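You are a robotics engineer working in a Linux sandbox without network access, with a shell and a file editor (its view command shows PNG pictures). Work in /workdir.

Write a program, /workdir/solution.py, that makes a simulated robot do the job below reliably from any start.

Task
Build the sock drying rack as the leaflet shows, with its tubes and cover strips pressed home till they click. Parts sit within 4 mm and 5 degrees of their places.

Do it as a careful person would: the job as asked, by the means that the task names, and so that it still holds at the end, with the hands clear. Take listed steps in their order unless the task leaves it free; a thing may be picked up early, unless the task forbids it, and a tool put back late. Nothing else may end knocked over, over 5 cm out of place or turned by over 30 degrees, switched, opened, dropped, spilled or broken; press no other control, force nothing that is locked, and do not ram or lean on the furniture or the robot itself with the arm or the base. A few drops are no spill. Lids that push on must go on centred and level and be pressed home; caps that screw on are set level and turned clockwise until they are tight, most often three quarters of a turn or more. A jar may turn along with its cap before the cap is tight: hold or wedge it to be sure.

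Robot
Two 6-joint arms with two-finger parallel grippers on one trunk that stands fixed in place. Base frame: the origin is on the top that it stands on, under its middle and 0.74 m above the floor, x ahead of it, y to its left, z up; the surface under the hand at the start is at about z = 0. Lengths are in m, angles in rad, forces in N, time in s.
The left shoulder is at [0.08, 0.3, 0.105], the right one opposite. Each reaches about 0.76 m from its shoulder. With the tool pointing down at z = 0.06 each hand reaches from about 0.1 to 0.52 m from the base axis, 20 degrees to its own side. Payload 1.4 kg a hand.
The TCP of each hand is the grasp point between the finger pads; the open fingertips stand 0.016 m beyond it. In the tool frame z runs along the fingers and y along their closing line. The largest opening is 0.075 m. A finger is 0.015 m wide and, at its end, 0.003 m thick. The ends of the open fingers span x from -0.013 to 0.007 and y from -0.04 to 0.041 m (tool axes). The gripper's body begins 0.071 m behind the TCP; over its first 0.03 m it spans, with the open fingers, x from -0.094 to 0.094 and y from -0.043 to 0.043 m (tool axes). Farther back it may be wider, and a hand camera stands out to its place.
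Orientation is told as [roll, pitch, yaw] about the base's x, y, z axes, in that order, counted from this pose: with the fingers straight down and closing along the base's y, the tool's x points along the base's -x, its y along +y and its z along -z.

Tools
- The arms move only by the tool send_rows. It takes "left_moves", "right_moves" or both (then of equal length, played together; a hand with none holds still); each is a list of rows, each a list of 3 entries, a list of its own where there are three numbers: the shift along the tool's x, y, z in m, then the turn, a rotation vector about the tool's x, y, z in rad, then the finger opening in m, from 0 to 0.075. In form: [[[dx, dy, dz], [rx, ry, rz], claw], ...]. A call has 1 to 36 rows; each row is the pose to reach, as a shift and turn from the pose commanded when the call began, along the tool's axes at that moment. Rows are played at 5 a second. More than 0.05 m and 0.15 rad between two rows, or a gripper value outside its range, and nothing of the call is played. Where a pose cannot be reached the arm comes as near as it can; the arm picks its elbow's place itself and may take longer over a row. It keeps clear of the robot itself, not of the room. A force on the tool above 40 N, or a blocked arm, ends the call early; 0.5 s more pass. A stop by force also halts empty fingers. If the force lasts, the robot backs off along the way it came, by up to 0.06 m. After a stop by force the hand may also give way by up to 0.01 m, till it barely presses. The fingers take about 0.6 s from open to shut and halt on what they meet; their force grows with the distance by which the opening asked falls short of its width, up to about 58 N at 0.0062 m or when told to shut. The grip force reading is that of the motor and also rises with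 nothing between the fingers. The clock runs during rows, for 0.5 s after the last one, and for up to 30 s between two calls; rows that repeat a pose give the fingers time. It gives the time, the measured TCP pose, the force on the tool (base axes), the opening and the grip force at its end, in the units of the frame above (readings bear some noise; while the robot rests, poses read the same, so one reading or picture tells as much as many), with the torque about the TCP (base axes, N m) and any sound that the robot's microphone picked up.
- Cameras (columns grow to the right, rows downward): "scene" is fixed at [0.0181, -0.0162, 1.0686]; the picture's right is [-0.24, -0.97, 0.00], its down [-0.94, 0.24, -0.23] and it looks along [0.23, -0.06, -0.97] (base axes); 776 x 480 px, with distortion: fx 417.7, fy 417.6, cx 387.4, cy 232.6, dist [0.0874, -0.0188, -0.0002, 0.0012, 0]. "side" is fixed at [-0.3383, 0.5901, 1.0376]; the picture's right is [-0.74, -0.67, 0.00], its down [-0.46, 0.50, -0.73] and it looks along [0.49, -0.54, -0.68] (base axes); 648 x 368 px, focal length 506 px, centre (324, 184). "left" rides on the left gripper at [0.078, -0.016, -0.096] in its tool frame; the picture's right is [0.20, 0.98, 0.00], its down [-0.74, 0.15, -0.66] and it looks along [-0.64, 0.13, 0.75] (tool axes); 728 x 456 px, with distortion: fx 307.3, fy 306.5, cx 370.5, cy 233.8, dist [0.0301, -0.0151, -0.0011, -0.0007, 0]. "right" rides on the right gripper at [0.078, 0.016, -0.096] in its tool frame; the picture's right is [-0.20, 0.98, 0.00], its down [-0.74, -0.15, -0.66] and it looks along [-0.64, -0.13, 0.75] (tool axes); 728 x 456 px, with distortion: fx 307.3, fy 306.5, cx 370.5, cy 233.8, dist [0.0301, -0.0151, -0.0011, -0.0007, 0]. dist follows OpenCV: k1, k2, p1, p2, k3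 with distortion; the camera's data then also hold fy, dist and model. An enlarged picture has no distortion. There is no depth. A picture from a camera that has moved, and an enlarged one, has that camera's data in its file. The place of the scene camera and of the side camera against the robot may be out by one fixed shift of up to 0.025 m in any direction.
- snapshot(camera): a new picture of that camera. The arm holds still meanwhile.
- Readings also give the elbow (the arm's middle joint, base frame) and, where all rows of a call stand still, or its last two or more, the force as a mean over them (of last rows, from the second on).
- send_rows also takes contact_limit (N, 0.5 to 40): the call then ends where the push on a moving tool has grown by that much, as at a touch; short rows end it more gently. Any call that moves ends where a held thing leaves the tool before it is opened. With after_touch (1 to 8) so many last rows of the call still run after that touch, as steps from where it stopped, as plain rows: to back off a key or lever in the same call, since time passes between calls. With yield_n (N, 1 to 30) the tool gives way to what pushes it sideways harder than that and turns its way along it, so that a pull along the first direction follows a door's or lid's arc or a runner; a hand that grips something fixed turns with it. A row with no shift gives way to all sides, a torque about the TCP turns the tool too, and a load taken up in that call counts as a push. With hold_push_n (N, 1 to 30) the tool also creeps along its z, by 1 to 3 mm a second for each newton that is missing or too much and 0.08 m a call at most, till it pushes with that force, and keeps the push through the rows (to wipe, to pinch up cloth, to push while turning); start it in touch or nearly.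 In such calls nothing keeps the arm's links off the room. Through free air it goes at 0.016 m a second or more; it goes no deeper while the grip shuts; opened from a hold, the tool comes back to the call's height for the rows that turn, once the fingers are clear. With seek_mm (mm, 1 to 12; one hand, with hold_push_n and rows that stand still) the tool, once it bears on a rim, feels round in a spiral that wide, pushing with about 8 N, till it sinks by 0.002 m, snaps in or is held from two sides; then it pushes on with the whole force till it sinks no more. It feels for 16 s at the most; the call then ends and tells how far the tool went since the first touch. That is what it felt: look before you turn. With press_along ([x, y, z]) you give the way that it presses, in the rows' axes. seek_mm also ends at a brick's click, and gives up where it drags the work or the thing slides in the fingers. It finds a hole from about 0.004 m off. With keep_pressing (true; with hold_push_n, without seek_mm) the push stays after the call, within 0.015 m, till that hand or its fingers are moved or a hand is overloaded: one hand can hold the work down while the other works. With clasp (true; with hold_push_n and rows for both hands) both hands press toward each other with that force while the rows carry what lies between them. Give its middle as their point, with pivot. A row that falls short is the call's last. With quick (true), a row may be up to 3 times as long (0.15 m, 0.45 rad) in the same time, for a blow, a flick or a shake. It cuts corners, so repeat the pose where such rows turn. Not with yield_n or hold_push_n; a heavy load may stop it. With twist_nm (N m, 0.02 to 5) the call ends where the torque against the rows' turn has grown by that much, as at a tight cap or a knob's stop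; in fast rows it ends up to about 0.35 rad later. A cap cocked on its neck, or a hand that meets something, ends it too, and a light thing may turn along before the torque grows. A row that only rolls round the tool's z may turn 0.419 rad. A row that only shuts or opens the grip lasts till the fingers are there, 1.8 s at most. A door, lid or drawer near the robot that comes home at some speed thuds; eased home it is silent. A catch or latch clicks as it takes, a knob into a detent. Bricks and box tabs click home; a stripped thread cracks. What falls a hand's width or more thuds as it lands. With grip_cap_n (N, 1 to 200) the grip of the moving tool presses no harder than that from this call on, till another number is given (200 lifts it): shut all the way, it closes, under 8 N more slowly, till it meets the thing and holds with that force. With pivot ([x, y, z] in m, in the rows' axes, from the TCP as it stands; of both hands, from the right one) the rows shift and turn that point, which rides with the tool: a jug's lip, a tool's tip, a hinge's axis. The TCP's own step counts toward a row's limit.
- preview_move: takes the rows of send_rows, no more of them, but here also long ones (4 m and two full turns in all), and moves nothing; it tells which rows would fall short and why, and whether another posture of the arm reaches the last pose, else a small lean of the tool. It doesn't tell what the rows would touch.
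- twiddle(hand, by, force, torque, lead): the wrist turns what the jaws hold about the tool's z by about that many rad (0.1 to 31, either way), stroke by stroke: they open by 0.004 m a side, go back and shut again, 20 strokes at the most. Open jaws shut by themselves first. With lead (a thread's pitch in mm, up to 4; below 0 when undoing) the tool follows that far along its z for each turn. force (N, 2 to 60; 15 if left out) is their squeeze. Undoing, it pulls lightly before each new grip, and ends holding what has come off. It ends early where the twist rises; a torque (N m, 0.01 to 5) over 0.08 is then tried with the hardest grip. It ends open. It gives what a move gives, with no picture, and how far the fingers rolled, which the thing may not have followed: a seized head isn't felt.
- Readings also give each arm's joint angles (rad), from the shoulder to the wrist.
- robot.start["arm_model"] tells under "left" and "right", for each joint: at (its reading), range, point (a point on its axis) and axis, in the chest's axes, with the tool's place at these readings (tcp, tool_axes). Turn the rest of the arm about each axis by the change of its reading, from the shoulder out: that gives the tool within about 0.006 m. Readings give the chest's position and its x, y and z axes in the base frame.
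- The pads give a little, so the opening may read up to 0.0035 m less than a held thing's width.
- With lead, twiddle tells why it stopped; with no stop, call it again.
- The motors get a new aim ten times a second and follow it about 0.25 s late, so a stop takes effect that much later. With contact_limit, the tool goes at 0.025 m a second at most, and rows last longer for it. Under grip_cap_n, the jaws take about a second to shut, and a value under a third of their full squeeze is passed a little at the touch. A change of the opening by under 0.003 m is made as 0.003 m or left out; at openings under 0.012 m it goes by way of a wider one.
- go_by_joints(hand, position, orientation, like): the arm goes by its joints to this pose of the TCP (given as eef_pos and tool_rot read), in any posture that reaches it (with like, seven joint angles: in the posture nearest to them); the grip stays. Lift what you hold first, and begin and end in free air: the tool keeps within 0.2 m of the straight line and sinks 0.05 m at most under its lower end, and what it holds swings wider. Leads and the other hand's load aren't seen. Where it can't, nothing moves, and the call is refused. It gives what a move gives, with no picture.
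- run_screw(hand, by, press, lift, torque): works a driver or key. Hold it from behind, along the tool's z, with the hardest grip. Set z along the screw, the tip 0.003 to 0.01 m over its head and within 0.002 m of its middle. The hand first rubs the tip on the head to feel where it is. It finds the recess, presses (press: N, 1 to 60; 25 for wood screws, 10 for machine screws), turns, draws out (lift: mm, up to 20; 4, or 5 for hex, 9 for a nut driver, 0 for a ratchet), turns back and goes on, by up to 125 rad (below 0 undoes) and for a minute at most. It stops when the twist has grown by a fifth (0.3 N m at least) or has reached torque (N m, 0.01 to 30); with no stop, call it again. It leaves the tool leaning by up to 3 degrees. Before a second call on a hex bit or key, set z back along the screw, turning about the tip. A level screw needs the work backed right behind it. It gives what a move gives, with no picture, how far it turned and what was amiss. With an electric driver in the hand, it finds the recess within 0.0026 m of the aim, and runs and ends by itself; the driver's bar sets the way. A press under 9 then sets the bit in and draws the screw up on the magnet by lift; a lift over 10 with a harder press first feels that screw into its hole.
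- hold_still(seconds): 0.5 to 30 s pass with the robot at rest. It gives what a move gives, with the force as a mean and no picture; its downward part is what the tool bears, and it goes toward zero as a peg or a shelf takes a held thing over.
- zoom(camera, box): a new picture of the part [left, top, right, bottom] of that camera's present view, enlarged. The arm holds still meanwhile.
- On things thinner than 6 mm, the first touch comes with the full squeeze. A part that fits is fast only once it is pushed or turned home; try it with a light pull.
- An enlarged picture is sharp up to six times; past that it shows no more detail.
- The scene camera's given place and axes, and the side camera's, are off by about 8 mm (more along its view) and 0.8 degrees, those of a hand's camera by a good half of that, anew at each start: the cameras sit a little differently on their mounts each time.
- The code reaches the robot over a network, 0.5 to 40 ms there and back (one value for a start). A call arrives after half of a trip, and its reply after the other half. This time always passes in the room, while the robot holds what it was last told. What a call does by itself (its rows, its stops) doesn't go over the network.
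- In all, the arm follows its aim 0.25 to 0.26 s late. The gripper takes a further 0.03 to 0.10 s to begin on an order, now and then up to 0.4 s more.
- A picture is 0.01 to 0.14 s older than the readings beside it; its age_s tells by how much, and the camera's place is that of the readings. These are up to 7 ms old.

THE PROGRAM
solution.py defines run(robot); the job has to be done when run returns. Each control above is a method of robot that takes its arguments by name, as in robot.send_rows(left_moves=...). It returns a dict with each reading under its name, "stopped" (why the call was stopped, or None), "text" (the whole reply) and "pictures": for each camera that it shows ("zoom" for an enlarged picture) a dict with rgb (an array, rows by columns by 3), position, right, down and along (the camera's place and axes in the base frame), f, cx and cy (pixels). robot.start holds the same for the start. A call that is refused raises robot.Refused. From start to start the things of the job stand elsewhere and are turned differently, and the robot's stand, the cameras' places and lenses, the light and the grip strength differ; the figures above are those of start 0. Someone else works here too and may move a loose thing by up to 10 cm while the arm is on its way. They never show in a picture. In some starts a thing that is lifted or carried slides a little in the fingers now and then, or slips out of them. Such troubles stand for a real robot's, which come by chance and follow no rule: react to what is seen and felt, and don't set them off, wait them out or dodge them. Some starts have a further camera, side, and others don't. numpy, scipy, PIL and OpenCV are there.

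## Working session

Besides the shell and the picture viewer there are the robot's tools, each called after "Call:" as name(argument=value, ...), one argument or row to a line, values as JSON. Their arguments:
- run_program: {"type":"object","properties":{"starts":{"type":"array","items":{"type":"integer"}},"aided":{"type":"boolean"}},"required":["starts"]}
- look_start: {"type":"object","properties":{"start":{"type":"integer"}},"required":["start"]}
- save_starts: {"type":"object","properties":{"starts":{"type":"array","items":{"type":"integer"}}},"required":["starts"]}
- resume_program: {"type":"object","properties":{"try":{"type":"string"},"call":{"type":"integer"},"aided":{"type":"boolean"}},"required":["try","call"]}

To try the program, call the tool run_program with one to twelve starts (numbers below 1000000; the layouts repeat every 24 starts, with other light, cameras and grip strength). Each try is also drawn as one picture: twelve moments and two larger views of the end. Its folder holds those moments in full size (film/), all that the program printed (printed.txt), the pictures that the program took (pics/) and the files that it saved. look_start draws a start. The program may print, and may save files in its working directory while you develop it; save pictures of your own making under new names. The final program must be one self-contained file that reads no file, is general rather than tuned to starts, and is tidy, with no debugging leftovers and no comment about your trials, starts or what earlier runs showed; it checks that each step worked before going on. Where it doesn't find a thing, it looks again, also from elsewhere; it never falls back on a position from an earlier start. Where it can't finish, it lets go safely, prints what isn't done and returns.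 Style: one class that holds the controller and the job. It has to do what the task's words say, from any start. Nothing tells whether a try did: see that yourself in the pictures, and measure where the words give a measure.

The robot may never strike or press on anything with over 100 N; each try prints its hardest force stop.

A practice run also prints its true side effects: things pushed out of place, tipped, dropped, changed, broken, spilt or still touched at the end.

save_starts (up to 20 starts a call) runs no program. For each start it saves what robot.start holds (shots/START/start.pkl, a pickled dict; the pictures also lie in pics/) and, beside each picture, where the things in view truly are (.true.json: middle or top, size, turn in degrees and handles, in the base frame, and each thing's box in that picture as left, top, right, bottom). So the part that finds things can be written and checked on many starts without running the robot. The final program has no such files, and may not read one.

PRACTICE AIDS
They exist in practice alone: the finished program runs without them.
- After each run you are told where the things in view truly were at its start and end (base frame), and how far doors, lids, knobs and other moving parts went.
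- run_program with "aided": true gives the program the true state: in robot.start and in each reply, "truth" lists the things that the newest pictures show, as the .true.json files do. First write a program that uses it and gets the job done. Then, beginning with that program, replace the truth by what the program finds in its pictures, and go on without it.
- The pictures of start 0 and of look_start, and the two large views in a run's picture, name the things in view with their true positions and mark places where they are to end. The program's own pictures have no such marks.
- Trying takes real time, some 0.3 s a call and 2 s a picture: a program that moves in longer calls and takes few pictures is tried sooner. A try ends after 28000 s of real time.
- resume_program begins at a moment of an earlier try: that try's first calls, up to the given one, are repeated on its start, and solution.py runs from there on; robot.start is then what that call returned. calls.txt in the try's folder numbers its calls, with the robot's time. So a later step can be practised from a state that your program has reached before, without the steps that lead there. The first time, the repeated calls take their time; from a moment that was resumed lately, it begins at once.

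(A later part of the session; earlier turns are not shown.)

Call:
run_program(
  starts=[492,493,494,495,496,497,498,499,524,525,526,527],
)

```text
start 492: the program ran to its end; ended at 1369 s after 685 calls; force stops 0; side effects: none; picture: runs/051_start492/film.png
truly, at the start (base frame, m): rack base middle [0.316, -0.335, 0.017], turned -88.0 degrees; notched rail middle [0.256, -0.635, 0.024], turned 180.0 degrees; notched rail middle [0.33, -0.661, 0.024], turned -9.0 degrees; drying rod middle [0.209, -0.033, 0.023], turned -74.0 degrees; drying rod middle [0.241, -0.024, 0.023], turned -74.0 degrees; drying rod middle [0.274, -0.014, 0.023], turned -74.0 degrees; drying rod middle [0.307, -0.005, 0.023], turned -74.0 degrees; drying rod middle [0.339, 0.005, 0.023], turned -74.0 degrees; drying rod middle [0.372, 0.014, 0.023], turned -74.0 degrees; upright tube middle [0.433, -0.559, 0.085], turned -95.0 degrees; upright tube middle [0.428, -0.619, 0.085], turned -95.0 degrees; upright tube middle [0.423, -0.679, 0.085], turned -95.0 degrees; upright tube middle [0.417, -0.738, 0.085], turned -95.0 degrees; cover strip middle [0.179, -0.608, 0.005], turned 161.0 degrees; cover strip middle [0.031, -0.512, 0.005], turned -14.0 degrees; small hanger middle [0.397, 0.375, 0.005], turned -90.0 degrees
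truly, at the end (base frame, m): rack base middle [0.316, -0.335, 0.017], turned -88.0 degrees; notched rail middle [0.319, -0.448, 0.174], turned -88.0 degrees; notched rail middle [0.311, -0.223, 0.174], turned 92.0 degrees; drying rod middle [0.264, -0.338, 0.183], turned 92.0 degrees; drying rod middle [0.298, -0.337, 0.183], turned 92.0 degrees; drying rod middle [0.332, -0.334, 0.183], turned 92.0 degrees; drying rod middle [0.366, -0.333, 0.183], turned 92.0 degrees; drying rod middle [0.23, -0.34, 0.183], turned 92.0 degrees; drying rod middle [0.4, -0.334, 0.183], turned -88.0 degrees; upright tube middle [0.388, -0.221, 0.086], turned 64.0 degrees; upright tube middle [0.236, -0.226, 0.086], turned -78.0 degrees; upright tube middle [0.243, -0.45, 0.086], turned -75.0 degrees; upright tube middle [0.395, -0.445, 0.086], turned -63.0 degrees; cover strip middle [0.319, -0.448, 0.194], turned -88.0 degrees; cover strip middle [0.311, -0.223, 0.194], turned 92.0 degrees

start 493: the program ran to its end; ended at 1407 s after 722 calls; force stops 0; side effects: none; picture: runs/051_start493/film.png
truly, at the start (base frame, m): rack base middle [0.309, 0.238, 0.017], turned 6.0 degrees; notched rail middle [0.326, -0.129, 0.024], turned 1.0 degrees; notched rail middle [0.112, -0.01, 0.024], turned -173.0 degrees; drying rod middle [0.257, 0.573, 0.023], turned -106.0 degrees; drying rod middle [0.29, 0.564, 0.023], turned -106.0 degrees; drying rod middle [0.323, 0.554, 0.023], turned -106.0 degrees; drying rod middle [0.356, 0.545, 0.023], turned -106.0 degrees; drying rod middle [0.388, 0.536, 0.023], turned -106.0 degrees; drying rod middle [0.421, 0.527, 0.023], turned -106.0 degrees; upright tube middle [0.467, 0.033, 0.085], turned -89.0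 degrees; upright tube middle [0.468, -0.027, 0.085], turned -89.0 degrees; upright tube middle [0.469, -0.087, 0.085], turned -89.0 degrees; upright tube middle [0.471, -0.147, 0.085], turned -89.0 degrees; cover strip middle [0.193, -0.076, 0.005], turned -8.0 degrees; cover strip middle [0.626, -0.063, 0.005], turned -177.0 degrees; rod rest middle [0.34, 0.55, 0.013], turned -106.0 degrees
truly, at the end (base frame, m): rack base middle [0.309, 0.238, 0.017], turned 6.0 degrees; notched rail middle [0.42, 0.251, 0.174], turned 6.0 degrees; notched rail middle [0.198, 0.226, 0.174], turned -174.0 degrees; drying rod middle [0.313, 0.222, 0.183], turned -174.0 degrees; drying rod middle [0.303, 0.289, 0.183], turned -174.0 degrees; drying rod middle [0.306, 0.256, 0.183], turned -174.0 degrees; drying rod middle [0.298, 0.322, 0.183], turned -174.0 degrees; drying rod middle [0.317, 0.153, 0.183], turned -174.0 degrees; drying rod middle [0.315, 0.188, 0.183], turned -174.0 degrees; upright tube middle [0.429, 0.175, 0.086], turned -93.0 degrees; upright tube middle [0.412, 0.326, 0.086], turned -2.0 degrees; upright tube middle [0.189, 0.301, 0.086], turned 7.0 degrees; upright tube middle [0.206, 0.15, 0.086], turned -80.0 degrees; cover strip middle [0.42, 0.251, 0.194], turned 6.0 degrees; cover strip middle [0.198, 0.226, 0.194], turned -173.0 degrees

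start 494: the program ran to its end; ended at 1422 s after 722 calls; force stops 0; side effects: none; picture: runs/051_start494/film.png
truly, at the start (base frame, m): rack base middle [0.291, -0.327, 0.017], turned 178.0 degrees; notched rail middle [0.07, -0.579, 0.024], turned 172.0 degrees; notched rail middle [0.344, -0.742, 0.024], turned 170.0 degrees; drying rod middle [0.235, -0.001, 0.023], turned -107.0 degrees; drying rod middle [0.268, -0.011, 0.023], turned -107.0 degrees; drying rod middle [0.3, -0.021, 0.023], turned -107.0 degrees; drying rod middle [0.333, -0.031, 0.023], turned -107.0 degrees; drying rod middle [0.365, -0.041, 0.023], turned -107.0 degrees; drying rod middle [0.398, -0.051, 0.023], turned -107.0 degrees; upright tube middle [0.481, -0.543, 0.085], turned -102.0 degrees; upright tube middle [0.468, -0.602, 0.085], turned -102.0 degrees; upright tube middle [0.455, -0.66, 0.085], turned -102.0 degrees; upright tube middle [0.442, -0.719, 0.085], turned -102.0 degrees; cover strip middle [0.187, -0.67, 0.005], turned -13.0 degrees; cover strip middle [0.26, -0.622, 0.005], turned 4.0 degrees; small hanger middle [0.447, 0.325, 0.005], turned -90.0 degrees
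truly, at the end (base frame, m): rack base middle [0.291, -0.327, 0.017], turned 178.0 degrees; notched rail middle [0.179, -0.323, 0.174], turned 178.0 degrees; notched rail middle [0.402, -0.332, 0.174], turned 177.0 degrees; drying rod middle [0.294, -0.243, 0.183], turned -2.0 degrees; drying rod middle [0.293, -0.277, 0.183], turned 178.0 degrees; drying rod middle [0.287, -0.378, 0.183], turned 178.0 degrees; drying rod middle [0.289, -0.344, 0.183], turned 178.0 degrees; drying rod middle [0.292, -0.311, 0.183], turned 178.0 degrees; drying rod middle [0.285, -0.412, 0.183], turned 178.0 degrees; upright tube middle [0.182, -0.247, 0.086], turned -99.0 degrees; upright tube middle [0.176, -0.399, 0.086], turned 178.0 degrees; upright tube middle [0.406, -0.256, 0.086], turned -13.0 degrees; upright tube middle [0.4, -0.408, 0.086], turned -2.0 degrees; cover strip middle [0.402, -0.332, 0.194], turned -2.0 degrees; cover strip middle [0.179, -0.323, 0.194], turned -2.0 degrees

start 495: the program ran to its end; ended at 1402 s after 722 calls; force stops 0; side effects: none; picture: runs/051_start495/film.png
truly, at the start (base frame, m): rack base middle [0.319, -0.31, 0.017], turned -80.0 degrees; notched rail middle [0.043, -0.546, 0.024], turned 26.0 degrees; notched rail middle [0.343, -0.722, 0.024], turned -173.0 degrees; drying rod middle [0.143, 0.021, 0.023], turned -84.0 degrees; drying rod middle [0.177, 0.025, 0.023], turned -84.0 degrees; drying rod middle [0.211, 0.028, 0.023], turned -84.0 degrees; drying rod middle [0.244, 0.032, 0.023], turned -84.0 degrees; drying rod middle [0.278, 0.036, 0.023], turned -84.0 degrees; drying rod middle [0.312, 0.039, 0.023], turned -84.0 degrees; upright tube middle [0.43, -0.559, 0.085], turned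 -91.0 degrees; upright tube middle [0.429, -0.619, 0.085], turned -91.0 degrees; upright tube middle [0.428, -0.679, 0.085], turned -91.0 degrees; upright tube middle [0.427, -0.739, 0.085], turned -91.0 degrees; cover strip middle [0.159, -0.667, 0.005], turned -2.0 degrees; cover strip middle [0.25, -0.647, 0.005], turned -20.0 degrees; small hanger middle [0.397, 0.375, 0.005], turned -90.0 degrees
truly, at the end (base frame, m): rack base middle [0.319, -0.31, 0.017], turned -81.0 degrees; notched rail middle [0.338, -0.421, 0.174], turned 99.0 degrees; notched rail middle [0.302, -0.2, 0.174], turned -81.0 degrees; drying rod middle [0.236, -0.325, 0.183], turned 99.0 degrees; drying rod middle [0.404, -0.298, 0.183], turned 99.0 degrees; drying rod middle [0.269, -0.318, 0.183], turned 99.0 degrees; drying rod middle [0.304, -0.314, 0.183], turned 99.0 degrees; drying rod middle [0.337, -0.308, 0.183], turned 99.0 degrees; drying rod middle [0.371, -0.303, 0.183], turned 99.0 degrees; upright tube middle [0.376, -0.187, 0.086], turned 81.0 degrees; upright tube middle [0.226, -0.212, 0.086], turned 75.0 degrees; upright tube middle [0.263, -0.433, 0.086], turned -164.0 degrees; upright tube middle [0.413, -0.408, 0.086], turned -105.0 degrees; cover strip middle [0.302, -0.2, 0.194], turned 99.0 degrees; cover strip middle [0.338, -0.421, 0.194], turned 99.0 degrees
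the rail is no longer where it was

start 496: the program ran to its end; ended at 1471 s after 719 calls; force stops 0; side effects: none; picture: runs/051_start496/film.png
truly, at the start (base frame, m): rack base middle [0.245, 0.1, 0.017], turned -89.0 degrees; notched rail middle [0.329, -0.181, 0.024], turned 1.0 degrees; notched rail middle [0.388, -0.165, 0.024], turned 1.0 degrees; drying rod middle [0.29, 0.454, 0.023], turned -105.0 degrees; drying rod middle [0.323, 0.445, 0.023], turned -105.0 degrees; drying rod middle [0.356, 0.436, 0.023], turned -105.0 degrees; drying rod middle [0.389, 0.427, 0.023], turned -105.0 degrees; drying rod middle [0.421, 0.418, 0.023], turned -105.0 degrees; drying rod middle [0.454, 0.409, 0.023], turned -105.0 degrees; upright tube middle [0.476, -0.062, 0.085], turned -95.0 degrees; upright tube middle [0.471, -0.122, 0.085], turned -95.0 degrees; upright tube middle [0.466, -0.181, 0.085], turned -95.0 degrees; upright tube middle [0.461, -0.242, 0.085], turned -105.0 degrees; cover strip middle [0.073, -0.149, 0.005], turned -140.0 degrees; cover strip middle [0.234, -0.189, 0.005], turned -2.0 degrees; rod rest middle [0.373, 0.431, 0.013], turned -105.0 degrees
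truly, at the end (base frame, m): rack base middle [0.244, 0.099, 0.017], turned -89.0 degrees; notched rail middle [0.242, 0.212, 0.174], turned 91.0 degrees; notched rail middle [0.247, -0.013, 0.174], turned -89.0 degrees; drying rod middle [0.295, 0.099, 0.183], turned 91.0 degrees; drying rod middle [0.159, 0.098, 0.183], turned 91.0 degrees; drying rod middle [0.261, 0.101, 0.183], turned 91.0 degrees; drying rod middle [0.227, 0.098, 0.183], turned 91.0 degrees; drying rod middle [0.194, 0.098, 0.183], turned 91.0 degrees; drying rod middle [0.33, 0.101, 0.183], turned 91.0 degrees; upright tube middle [0.318, 0.213, 0.086], turned 6.0 degrees; upright tube middle [0.323, -0.011, 0.086], turned 20.0 degrees; upright tube middle [0.166, 0.21, 0.086], turned -130.0 degrees; upright tube middle [0.171, -0.014, 0.086], turned 20.0 degrees; cover strip middle [0.247, -0.013, 0.194], turned 91.0 degrees; cover strip middle [0.242, 0.212, 0.194], turned 91.0 degrees
the strip is no longer where it was

start 497: the program ran to its end; ended at 1390 s after 677 calls; force stops 0; side effects: none; picture: runs/051_start497/film.png
truly, at the start (base frame, m): rack base middle [0.405, -0.004, 0.017], turned -89.0 degrees; notched rail middle [0.325, -0.43, 0.024], turned -177.0 degrees; notched rail middle [0.394, -0.33, 0.024], turned 9.0 degrees; drying rod middle [0.308, 0.307, 0.023], turned -77.0 degrees; drying rod middle [0.341, 0.315, 0.023], turned -77.0 degrees; drying rod middle [0.374, 0.322, 0.023], turned -77.0 degrees; drying rod middle [0.407, 0.33, 0.023], turned -77.0 degrees; drying rod middle [0.44, 0.337, 0.023], turned -77.0 degrees; drying rod middle [0.473, 0.345, 0.023], turned -77.0 degrees; upright tube middle [0.488, -0.258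, 0.085], turned -92.0 degrees; upright tube middle [0.485, -0.318, 0.085], turned -92.0 degrees; upright tube middle [0.483, -0.378, 0.085], turned -92.0 degrees; upright tube middle [0.48, -0.438, 0.085], turned -92.0 degrees; cover strip middle [0.161, -0.18, 0.005], turned -168.0 degrees; cover strip middle [0.251, -0.289, 0.005], turned 7.0 degrees; rod rest middle [0.391, 0.326, 0.013], turned -77.0 degrees
truly, at the end (base frame, m): rack base middle [0.405, -0.003, 0.017], turned -89.0 degrees; notched rail middle [0.403, 0.109, 0.174], turned -89.0 degrees; notched rail middle [0.407, -0.116, 0.174], turned 91.0 degrees; drying rod middle [0.321, -0.005, 0.183], turned -89.0 degrees; drying rod middle [0.389, -0.005, 0.183], turned -89.0 degrees; drying rod middle [0.354, -0.004, 0.183], turned -89.0 degrees; drying rod middle [0.422, -0.002, 0.183], turned 91.0 degrees; drying rod middle [0.49, -0.002, 0.183], turned -89.0 degrees; drying rod middle [0.456, -0.003, 0.183], turned -89.0 degrees; upright tube middle [0.483, -0.114, 0.086], turned -5.0 degrees; upright tube middle [0.331, -0.117, 0.086], turned 7.0 degrees; upright tube middle [0.479, 0.11, 0.086], turned 15.0 degrees; upright tube middle [0.327, 0.107, 0.086], turned 1.0 degrees; cover strip middle [0.407, -0.116, 0.194], turned 91.0 degrees; cover strip middle [0.403, 0.109, 0.194], turned 91.0 degrees

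start 498: the program ran to its end; ended at 1389 s after 714 calls; force stops 0; side effects: none; picture: runs/051_start498/film.png
truly, at the start (base frame, m): rack base middle [0.262, -0.272, 0.017], turned -100.0 degrees; notched rail middle [0.467, -0.301, 0.024], turned -19.0 degrees; notched rail middle [0.332, -0.576, 0.024], turned -24.0 degrees; drying rod middle [0.143, 0.093, 0.023], turned -101.0 degrees; drying rod middle [0.176, 0.087, 0.023], turned -101.0 degrees; drying rod middle [0.21, 0.081, 0.023], turned -101.0 degrees; drying rod middle [0.243, 0.074, 0.023], turned -101.0 degrees; drying rod middle [0.277, 0.068, 0.023], turned -101.0 degrees; drying rod middle [0.31, 0.062, 0.023], turned -101.0 degrees; upright tube middle [0.48, -0.48, 0.085], turned -90.0 degrees; upright tube middle [0.48, -0.54, 0.085], turned -90.0 degrees; upright tube middle [0.48, -0.6, 0.085], turned -90.0 degrees; upright tube middle [0.48, -0.66, 0.085], turned -90.0 degrees; cover strip middle [0.112, -0.688, 0.005], turned 165.0 degrees; cover strip middle [0.334, -0.758, 0.005], turned 86.0 degrees; small hanger middle [0.447, 0.425, 0.005], turned -90.0 degrees
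truly, at the end (base frame, m): rack base middle [0.262, -0.272, 0.017], turned -101.0 degrees; notched rail middle [0.281, -0.162, 0.174], turned -101.0 degrees; notched rail middle [0.241, -0.381, 0.174], turned 79.0 degrees; drying rod middle [0.178, -0.258, 0.183], turned -101.0 degrees; drying rod middle [0.278, -0.274, 0.183], turned -101.0 degrees; drying rod middle [0.345, -0.287, 0.183], turned -101.0 degrees; drying rod middle [0.245, -0.266, 0.183], turned -101.0 degrees; drying rod middle [0.312, -0.28, 0.183], turned -101.0 degrees; drying rod middle [0.212, -0.262, 0.183], turned -101.0 degrees; upright tube middle [0.166, -0.368, 0.086], turned -110.0 degrees; upright tube middle [0.316, -0.396, 0.086], turned -160.0 degrees; upright tube middle [0.357, -0.176, 0.086], turned -116.0 degrees; upright tube middle [0.207, -0.148, 0.086], turned 56.0 degrees; cover strip middle [0.281, -0.162, 0.194], turned -100.0 degrees; cover strip middle [0.241, -0.381, 0.194], turned 80.0 degrees
the strip is no longer where it was

start 499: the program ran to its end; ended at 1405 s after 706 calls; force stops 0; side effects: none; picture: runs/051_start499/film.png
truly, at the start (base frame, m): rack base middle [0.319, -0.243, 0.017], turned 179.0 degrees; notched rail middle [0.32, -0.477, 0.024], turned 160.0 degrees; notched rail middle [0.4, -0.57, 0.024], turned 0.0 degrees; drying rod middle [0.161, 0.048, 0.023], turned -66.0 degrees; drying rod middle [0.192, 0.062, 0.023], turned -66.0 degrees; drying rod middle [0.223, 0.076, 0.023], turned -66.0 degrees; drying rod middle [0.254, 0.089, 0.023], turned -66.0 degrees; drying rod middle [0.285, 0.103, 0.023], turned -66.0 degrees; drying rod middle [0.316, 0.117, 0.023], turned -66.0 degrees; upright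 tube middle [0.468, -0.471, 0.085], turned -84.0 degrees; upright tube middle [0.475, -0.53, 0.085], turned -84.0 degrees; upright tube middle [0.481, -0.59, 0.085], turned -84.0 degrees; upright tube middle [0.488, -0.65, 0.085], turned -84.0 degrees; cover strip middle [0.203, -0.485, 0.005], turned -16.0 degrees; cover strip middle [0.109, -0.493, 0.005], turned 169.0 degrees; small hanger middle [0.447, 0.425, 0.005], turned -90.0 degrees
truly, at the end (base frame, m): rack base middle [0.318, -0.244, 0.017], turned 179.0 degrees; notched rail middle [0.43, -0.247, 0.174], turned -1.0 degrees; notched rail middle [0.206, -0.241, 0.174], turned 179.0 degrees; drying rod middle [0.317, -0.329, 0.183], turned 178.0 degrees; drying rod middle [0.32, -0.227, 0.183], turned 178.0 degrees; drying rod middle [0.317, -0.294, 0.183], turned -1.0 degrees; drying rod middle [0.321, -0.193, 0.183], turned 179.0 degrees; drying rod middle [0.319, -0.159, 0.183], turned -2.0 degrees; drying rod middle [0.319, -0.261, 0.183], turned 179.0 degrees; upright tube middle [0.205, -0.317, 0.086], turned -111.0 degrees; upright tube middle [0.432, -0.171, 0.086], turned -122.0 degrees; upright tube middle [0.208, -0.165, 0.086], turned -53.0 degrees; upright tube middle [0.429, -0.323, 0.086], turned -38.0 degrees; cover strip middle [0.43, -0.247, 0.194], turned 178.0 degrees; cover strip middle [0.206, -0.241, 0.194], turned -1.0 degrees
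the fingers missed the strip

start 524: the program ran to its end; ended at 1430 s after 695 calls; force stops 0; side effects: none; picture: runs/051_start524/film.png
truly, at the start (base frame, m): rack base middle [0.202, 0.007, 0.017], turned 98.0 degrees; notched rail middle [0.323, -0.392, 0.024], turned -176.0 degrees; notched rail middle [0.399, -0.282, 0.024], turned -1.0 degrees; drying rod middle [0.279, 0.324, 0.023], turned -63.0 degrees; drying rod middle [0.309, 0.34, 0.023], turned -63.0 degrees; drying rod middle [0.339, 0.355, 0.023], turned -63.0 degrees; drying rod middle [0.37, 0.371, 0.023], turned -63.0 degrees; drying rod middle [0.4, 0.386, 0.023], turned -63.0 degrees; drying rod middle [0.43, 0.401, 0.023], turned -63.0 degrees; upright tube middle [0.475, -0.223, 0.085], turned -88.0 degrees; upright tube middle [0.477, -0.283, 0.085], turned -88.0 degrees; upright tube middle [0.479, -0.343, 0.085], turned -85.0 degrees; upright tube middle [0.482, -0.402, 0.085], turned -88.0 degrees; cover strip middle [0.154, -0.315, 0.005], turned 173.0 degrees; cover strip middle [0.258, -0.283, 0.005], turned -7.0 degrees; tube holder middle [0.479, -0.312, 0.016], turned -88.0 degrees
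truly, at the end (base frame, m): rack base middle [0.202, 0.007, 0.017], turned 98.0 degrees; notched rail middle [0.187, 0.117, 0.174], turned -82.0 degrees; notched rail middle [0.217, -0.105, 0.174], turned -82.0 degrees; drying rod middle [0.252, 0.015, 0.183], turned 98.0 degrees; drying rod middle [0.286, 0.019, 0.183], turned 98.0 degrees; drying rod middle [0.117, -0.005, 0.183], turned -82.0 degrees; drying rod middle [0.218, 0.01, 0.183], turned 98.0 degrees; drying rod middle [0.15, 0.001, 0.183], turned -82.0 degrees; drying rod middle [0.185, 0.001, 0.183], turned 98.0 degrees; upright tube middle [0.262, 0.128, 0.086], turned -71.0 degrees; upright tube middle [0.292, -0.094, 0.086], turned 15.0 degrees; upright tube middle [0.111, 0.107, 0.086], turned 118.0 degrees; upright tube middle [0.142, -0.115, 0.086], turned -106.0 degrees; cover strip middle [0.217, -0.105, 0.194], turned 98.0 degrees; cover strip middle [0.187, 0.117, 0.194], turned -82.0 degrees

start 525: the program ran to its end; ended at 1430 s after 731 calls; force stops 0; side effects: none; picture: runs/051_start525/film.png
truly, at the start (base frame, m): rack base middle [0.353, 0.172, 0.017], turned 2.0 degrees; notched rail middle [0.565, -0.106, 0.024], turned -11.0 degrees; notched rail middle [0.325, -0.118, 0.024], turned -1.0 degrees; drying rod middle [0.241, 0.59, 0.023], turned -115.0 degrees; drying rod middle [0.272, 0.575, 0.023], turned -115.0 degrees; drying rod middle [0.303, 0.561, 0.023], turned -115.0 degrees; drying rod middle [0.333, 0.547, 0.023], turned -115.0 degrees; drying rod middle [0.364, 0.532, 0.023], turned -115.0 degrees; drying rod middle [0.395, 0.518, 0.023], turned -115.0 degrees; upright tube middle [0.412, -0.006, 0.085], turned -90.0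 degrees; upright tube middle [0.412, -0.066, 0.085], turned -90.0 degrees; upright tube middle [0.412, -0.126, 0.085], turned -90.0 degrees; upright tube middle [0.413, -0.186, 0.085], turned -90.0 degrees; cover strip middle [0.088, 0.002, 0.005], turned 179.0 degrees; cover strip middle [0.27, -0.109, 0.005], turned 2.0 degrees; tube holder middle [0.412, -0.096, 0.016], turned -90.0 degrees
truly, at the end (base frame, m): rack base middle [0.352, 0.172, 0.017], turned 3.0 degrees; notched rail middle [0.24, 0.167, 0.174], turned 3.0 degrees; notched rail middle [0.464, 0.177, 0.174], turned 3.0 degrees; drying rod middle [0.351, 0.189, 0.183], turned -177.0 degrees; drying rod middle [0.356, 0.088, 0.183], turned -177.0 degrees; drying rod middle [0.354, 0.155, 0.183], turned -177.0 degrees; drying rod middle [0.347, 0.257, 0.183], turned -177.0 degrees; drying rod middle [0.355, 0.121, 0.183], turned -177.0 degrees; drying rod middle [0.351, 0.223, 0.183], turned -177.0 degrees; upright tube middle [0.237, 0.243, 0.086], turned -57.0 degrees; upright tube middle [0.468, 0.101, 0.086], turned -72.0 degrees; upright tube middle [0.461, 0.253, 0.086], turned 26.0 degrees; upright tube middle [0.244, 0.091, 0.086], turned -62.0 degrees; cover strip middle [0.24, 0.167, 0.194], turned -177.0 degrees; cover strip middle [0.464, 0.177, 0.194], turned 3.0 degrees

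start 526: the program ran to its end; ended at 1395 s after 713 calls; force stops 0; side effects: none; picture: runs/051_start526/film.png
truly, at the start (base frame, m): rack base middle [0.314, 0.128, 0.017], turned -89.0 degrees; notched rail middle [0.297, -0.147, 0.024], turned -13.0 degrees; notched rail middle [0.391, -0.14, 0.024], turned 3.0 degrees; drying rod middle [0.23, 0.482, 0.023], turned -102.0 degrees; drying rod middle [0.263, 0.475, 0.023], turned -102.0 degrees; drying rod middle [0.297, 0.468, 0.023], turned -102.0 degrees; drying rod middle [0.33, 0.461, 0.023], turned -102.0 degrees; drying rod middle [0.363, 0.455, 0.023], turned -102.0 degrees; drying rod middle [0.397, 0.448, 0.023], turned -102.0 degrees; upright tube middle [0.49, -0.013, 0.085], turned -94.0 degrees; upright tube middle [0.486, -0.073, 0.085], turned -94.0 degrees; upright tube middle [0.481, -0.133, 0.085], turned -94.0 degrees; upright tube middle [0.477, -0.193, 0.085], turned -94.0 degrees; cover strip middle [0.046, -0.104, 0.005], turned 71.0 degrees; cover strip middle [0.326, -0.359, 0.005], turned -103.0 degrees; rod rest middle [0.314, 0.465, 0.013], turned -102.0 degrees
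truly, at the end (base frame, m): rack base middle [0.313, 0.128, 0.017], turned -89.0 degrees; notched rail middle [0.31, 0.24, 0.174], turned 91.0 degrees; notched rail middle [0.315, 0.016, 0.174], turned -89.0 degrees; drying rod middle [0.296, 0.127, 0.183], turned 91.0 degrees; drying rod middle [0.398, 0.129, 0.183], turned 91.0 degrees; drying rod middle [0.227, 0.126, 0.183], turned 91.0 degrees; drying rod middle [0.33, 0.128, 0.183], turned 91.0 degrees; drying rod middle [0.261, 0.127, 0.183], turned 91.0 degrees; drying rod middle [0.363, 0.129, 0.183], turned -89.0 degrees; upright tube middle [0.235, 0.238, 0.086], turned -16.0 degrees; upright tube middle [0.387, 0.242, 0.086], turned -135.0 degrees; upright tube middle [0.24, 0.014, 0.086], turned -67.0 degrees; upright tube middle [0.392, 0.018, 0.086], turned -113.0 degrees; cover strip middle [0.31, 0.24, 0.194], turned -89.0 degrees; cover strip middle [0.315, 0.016, 0.194], turned -89.0 degrees

start 527: the program ran to its end; ended at 1425 s after 699 calls; force stops 0; side effects: none; picture: runs/051_start527/film.png
truly, at the start (base frame, m): rack base middle [0.319, 0.019, 0.017], turned -102.0 degrees; notched rail middle [0.59, -0.381, 0.024], turned -23.0 degrees; notched rail middle [0.134, 0.036, 0.024], turned -176.0 degrees; drying rod middle [0.195, 0.413, 0.023], turned -111.0 degrees; drying rod middle [0.227, 0.401, 0.023], turned -111.0 degrees; drying rod middle [0.259, 0.389, 0.023], turned -111.0 degrees; drying rod middle [0.291, 0.377, 0.023], turned -111.0 degrees; drying rod middle [0.322, 0.364, 0.023], turned -111.0 degrees; drying rod middle [0.354, 0.352, 0.023], turned -111.0 degrees; upright tube middle [0.443, -0.2, 0.085], turned -93.0 degrees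; upright tube middle [0.44, -0.26, 0.085], turned -93.0 degrees; upright tube middle [0.437, -0.32, 0.085], turned -93.0 degrees; upright tube middle [0.434, -0.38, 0.085], turned -93.0 degrees; cover strip middle [0.161, -0.23, 0.005], turned 0.0 degrees; cover strip middle [0.312, -0.257, 0.005], turned 149.0 degrees; tube holder middle [0.438, -0.29, 0.016], turned -93.0 degrees
truly, at the end (base frame, m): rack base middle [0.319, 0.019, 0.017], turned -102.0 degrees; notched rail middle [0.296, -0.09, 0.174], turned -102.0 degrees; notched rail middle [0.341, 0.13, 0.174], turned -102.0 degrees; drying rod middle [0.335, 0.014, 0.183], turned 79.0 degrees; drying rod middle [0.269, 0.028, 0.183], turned 79.0 degrees; drying rod middle [0.302, 0.022, 0.183], turned 78.0 degrees; drying rod middle [0.401, 0.001, 0.183], turned 78.0 degrees; drying rod middle [0.235, 0.037, 0.183], turned 78.0 degrees; drying rod middle [0.368, 0.009, 0.183], turned 78.0 degrees; upright tube middle [0.371, -0.106, 0.086], turned -113.0 degrees; upright tube middle [0.222, -0.075, 0.086], turned 20.0 degrees; upright tube middle [0.416, 0.114, 0.086], turned -17.0 degrees; upright tube middle [0.267, 0.144, 0.086], turned 16.0 degrees; cover strip middle [0.341, 0.13, 0.194], turned 78.0 degrees; cover strip middle [0.296, -0.09, 0.194], turned 78.0 degrees
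```

```bash
cd /workdir && cmp solution.py old/final_050.py && echo same && wc -l solution.py && cat ends.py && ls && ls -d */ | head -50
```

```text
same
1992 solution.py
# ends.py FILE : lines "start base(x y) 2 rails 6 rods 4 tubes 2 strips" in mm -> worst offset of each kind from its place
import sys,numpy as np
N=(np.arange(6)-2.5)*34
for l in open(sys.argv[1]):
    v=list(map(float,l.split()));s=int(v[0]);yaw=v[1];p=np.reshape(v[2:],(-1,2));b,ra,ro,tu,st=p[0],p[1:3],p[3:9],p[9:13],p[13:]
    def err(P,G,a):
        R=np.array([[np.cos(a),np.sin(a)],[-np.sin(a),np.cos(a)]]);d=np.linalg.norm(((P-b)@R.T)[:,None]-np.array(G),axis=2)
        assert len(set(d.argmin(1)))==len(G);return d.min(1)
    S=[(x,y) for x in(-112,112) for y in(-76,76)];A=np.radians(yaw+np.linspace(-.6,.6,61));a=A[np.argmin([(err(tu,S,x)**2).sum() for x in A])]
    print(s,'tube %.1f rail %.1f rod %.1f strip %.1f'%(err(tu,S,a).max(),err(ra,[(-112,0),(112,0)],a).max(),err(ro,[(0,y) for y in N],a).max(),err(st,[(-112,0),(112,0)],a).max()))
__pycache__
brief.sh
e1.py
e31.txt
e32.txt
ends.py
exp
fin.py
lay.py
lib.py
mk.sh
mk2.sh
mock.py
mont.py
old
pics
probe464.png
reach.py
resume.sh
runs
seg.sh
shots
show.py
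solution.py
src
start0
sub.py
t1.py
t10.py
t11.py
t12.py
t13.py
t2.py
t20.py
t21.py
t22.py
t23.py
t24.py
t25.py
t26.py
t27.py
t28.py
t29.py
t3.py
t30.py
t31.py
t32.py
t33.py
t34.py
t35.py
t36.py
t37.py
t38.py
t39.py
t4.py
t40.pkl
t40.py
t40v.py
t41.py
t42.py
t43.py
t44.py
t45.py
t46.py
t47.py
t48.py
t49.py
t5.py
t50.py
t51.py
t52.py
t53.py
t54.py
t55.py
t6.py
t7.py
t8.py
t9.py
tile.py
v
__pycache__/
exp/
old/
pics/
runs/
shots/
src/
start0/
v/
```

```bash
cd /workdir && ls runs | tail -8 && ls runs/$(ls runs | tail -1) | head -40; cat e32.txt | head -3
```

```text
051_start496
051_start497
051_start498
051_start499
051_start524
051_start525
051_start526
051_start527
calls.txt
film
film.png
pics
printed.txt
solution.py
444 -88 316 -335 311 -223 318 -447 230 -340 264 -338 299 -338 400 -335 332 -336 366 -335 388 -221 395 -445 236 -226 243 -450 318 -447 311 -223
445 6 309 239 198 226 420 250 316 188 318 154 310 221 305 255 304 289 300 323 429 175 412 326 190 302 206 151 420 250 198 226
446 178 291 -326 179 -322 402 -330 293 -242 288 -377 291 -309 284 -411 289 -343 292 -276 182 -246 176 -398 406 -255 400 -407 179 -322 402 -330
```

```bash
cd /workdir && find runs -path '*524*' -maxdepth 3 | head -30
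```

```text
runs/020_start99/rp/524.pkl
runs/047_start2060/rp/524.pkl
runs/047_start2060/pics/524_scene.json
runs/047_start2060/pics/524_scene.png
runs/047_start2060/fits/524.jpg
runs/027_start416/rp/524.pkl
runs/028_start503/rp/524.pkl
runs/050_start483/pics/524_right.png
runs/050_start483/pics/524_right.json
runs/025_start319/rp/524.pkl
runs/051_start499/pics/524_zoom.png
runs/051_start499/pics/524_zoom.json
runs/025_start303/lk/524.pkl
runs/041_start2780/pics/524_zoom.png
runs/041_start2780/pics/524_zoom.json
runs/050_start487/pics/524_zoom.png
runs/050_start487/pics/524_zoom.json
runs/028_start505/rp/524.pkl
runs/028_start505/fits/524.jpg
runs/027_start415/rp/524.pkl
runs/050_start484/pics/524_scene.json
runs/050_start484/pics/524_scene.png
runs/028_start506/rp/524.pkl
runs/026_start405/lk/524.pkl
runs/051_start492/pics/524_right.png
runs/051_start492/pics/524_right.json
runs/024_start204/rp/524.pkl
runs/027_start403/rp/524.pkl
runs/050_start480/pics/524_zoom.png
runs/050_start480/pics/524_zoom.json
```

```bash
cd /workdir && cat runs/051_start524/printed.txt | tail -40; ls runs/051_start524/film; cat t48.py; cat fin.py
```

```text
00_0s.png
01_55s.png
02_130s.png
03_214s.png
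04_318s.png
05_478s.png
06_659s.png
07_756s.png
08_913s.png
09_1130s.png
10_1287s.png
11_1430s.png
# rods at the last inspection before the strips: believed against true error along the rod
from lib import *
import glob,re,os
A=[]
for run in sys.argv[1:]:
  for d in sorted(glob.glob(f'runs/{int(run):03d}_start*')):
    L=open(d+'/log.txt').read();m=re.search(r'\[(\d+) \d+s\] ==== PICK \w+ strip',L)
    if not m: continue
    c=int(m[1]);b=state(int(run),int(d.split('start')[1]),c)
    T=[r[3] for k in range(c-3,c+1) if os.path.exists(f'{d}/rp/{k}.pkl') for r in[pickle.load(open(f'{d}/rp/{k}.pkl','rb'))] if r[0]=='snapshot' and r[1]['camera']=='scene']
    if not T: continue
    of=lambda n:np.array([t['centre'] for t in T[-1] if t['name']==n]);B=where(b.base)
    if len(of('upright tube'))<4: continue
    c0=np.vstack([of('upright tube'),of('rack base')]).mean(0)
    rail=np.mean([r.local[0,3] for r in b.of_kind('rail')])
    for r in b.of_kind('rod'):
        p=min(of('drying rod'),key=lambda p:np.linalg.norm(p-where(r)[:3,3]))
        A.append((r.local[0,3],r.local[0,3]-rail,(p-c0)@B[:3,0],(of('notched rail').mean(0)-c0)@B[:3,0]))
A=np.array(A)*1000;print(len(A),'rms true',A[:,2].std().round(2),'est-true',(A[:,0]-A[:,2]).std().round(2),'rel rails',(A[:,1]-A[:,2]).std().round(2),'rail true',A[:,3].std().round(2),abs(A[:,3]).max().round(1))
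print(A[np.argsort(-abs(A[:,2]))[:10]].round(1).T);print([(t,(abs(A[:,0])>t).sum()) for t in(2,2.3,2.6,3)])
# fin.py RUN : true end errors of the parts against the base (from the last truth that the program saw)
import sys,glob,pickle,os,numpy as np
for d in sorted(glob.glob(f'/workdir/runs/{int(sys.argv[1]):03d}_start*')):
    for n in sorted((int(f[:-4]) for f in os.listdir(d+'/rp')),reverse=True):
        k,a,p,t=pickle.load(open(f'{d}/rp/{n}.pkl','rb'))
        if k=='snapshot' and a['camera']=='scene' and t: break
    b=[x for x in t if x['name']=='rack base'][0]
    tu=np.array([x['centre'] for x in t if x['name']=='upright tube' and abs(x['centre'][2]-.086)<.002 and np.linalg.norm(np.subtract(x['centre'],b['centre'])[:2])<.14])
    ra=np.array([x['centre'] for x in t if x['name']=='notched rail' and x['centre'][2]>.1]+[x['centre'] for x in t if x['name']=='cover strip' and x['centre'][2]>.1])
    if len(ra)<2: print(d[-8:],'unfinished');continue
    u=np.linalg.svd(ra[:,:2]-ra[:,:2].mean(0))[2][0];c=np.array(b['centre'][:2])
    print(d.split('_')[-1],'rods along',sorted(round(float((x['centre'][:2]-c)@u)*1000,1) for x in t if x['name']=='drying rod' and x['centre'][2]>.1),'z',sorted({round(x['centre'][2]*1000) for x in t if x['name'] in('drying rod','cover strip','notched rail','upright tube')}))
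```

View /workdir/runs/051_start524/film.png

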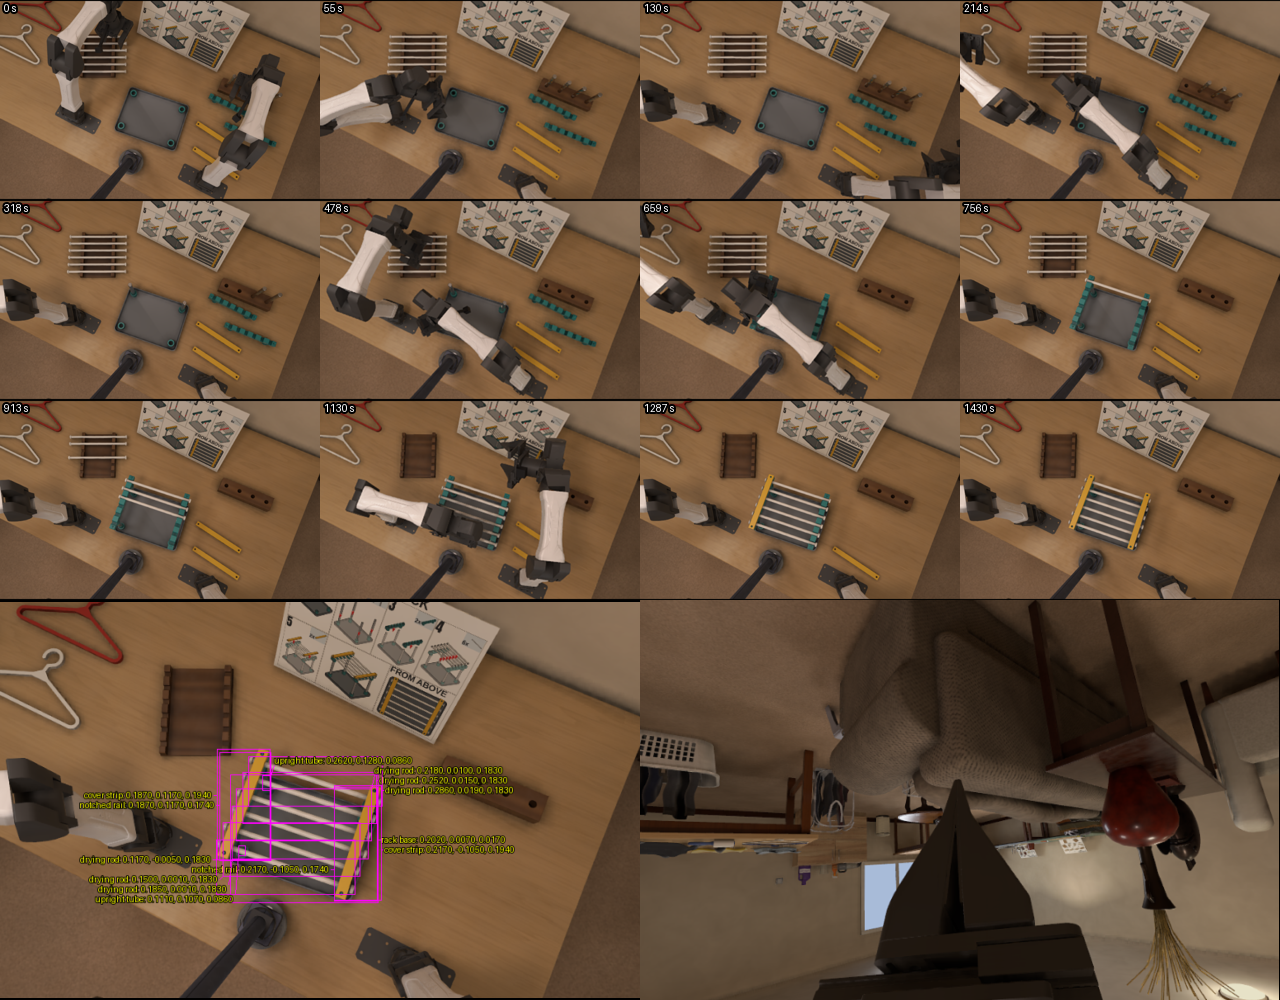

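```bash
cd /workdir && python3 - <<'E'
import numpy as np
base=np.array([202,7.]);rails=np.array([[187,117.],[217,-105]])
rods=np.array([[117,-5.],[150,1],[185,1],[218,10],[252,15],[286,19]])
u=rails[0]-rails[1];u/=np.linalg.norm(u);v=np.array([u[1],-u[0]])
N=(np.arange(6)-2.5)*34
for name,c in(('base',base),('rail midpoint',rails.mean(0))):
    a=(rods-c)@u;b=(rods-c)@v-N
    print(name,'along',a.round(1),'across',b.round(1),'total',np.hypot(a,b).round(1))
E
```

```text
base along [-0.5  1.  -3.7  0.8  1.2  0.6] across [-0.8 -1.3 -0.7 -0.7 -0.4 -0.1] total [1.  1.7 3.7 1.1 1.3 0.7]
rail midpoint along [ 0.5  2.  -2.7  1.8  2.2  1.6] across [-0.7 -1.2 -0.5 -0.6 -0.2 -0. ] total [0.9 2.3 2.7 1.9 2.2 1.6]
```

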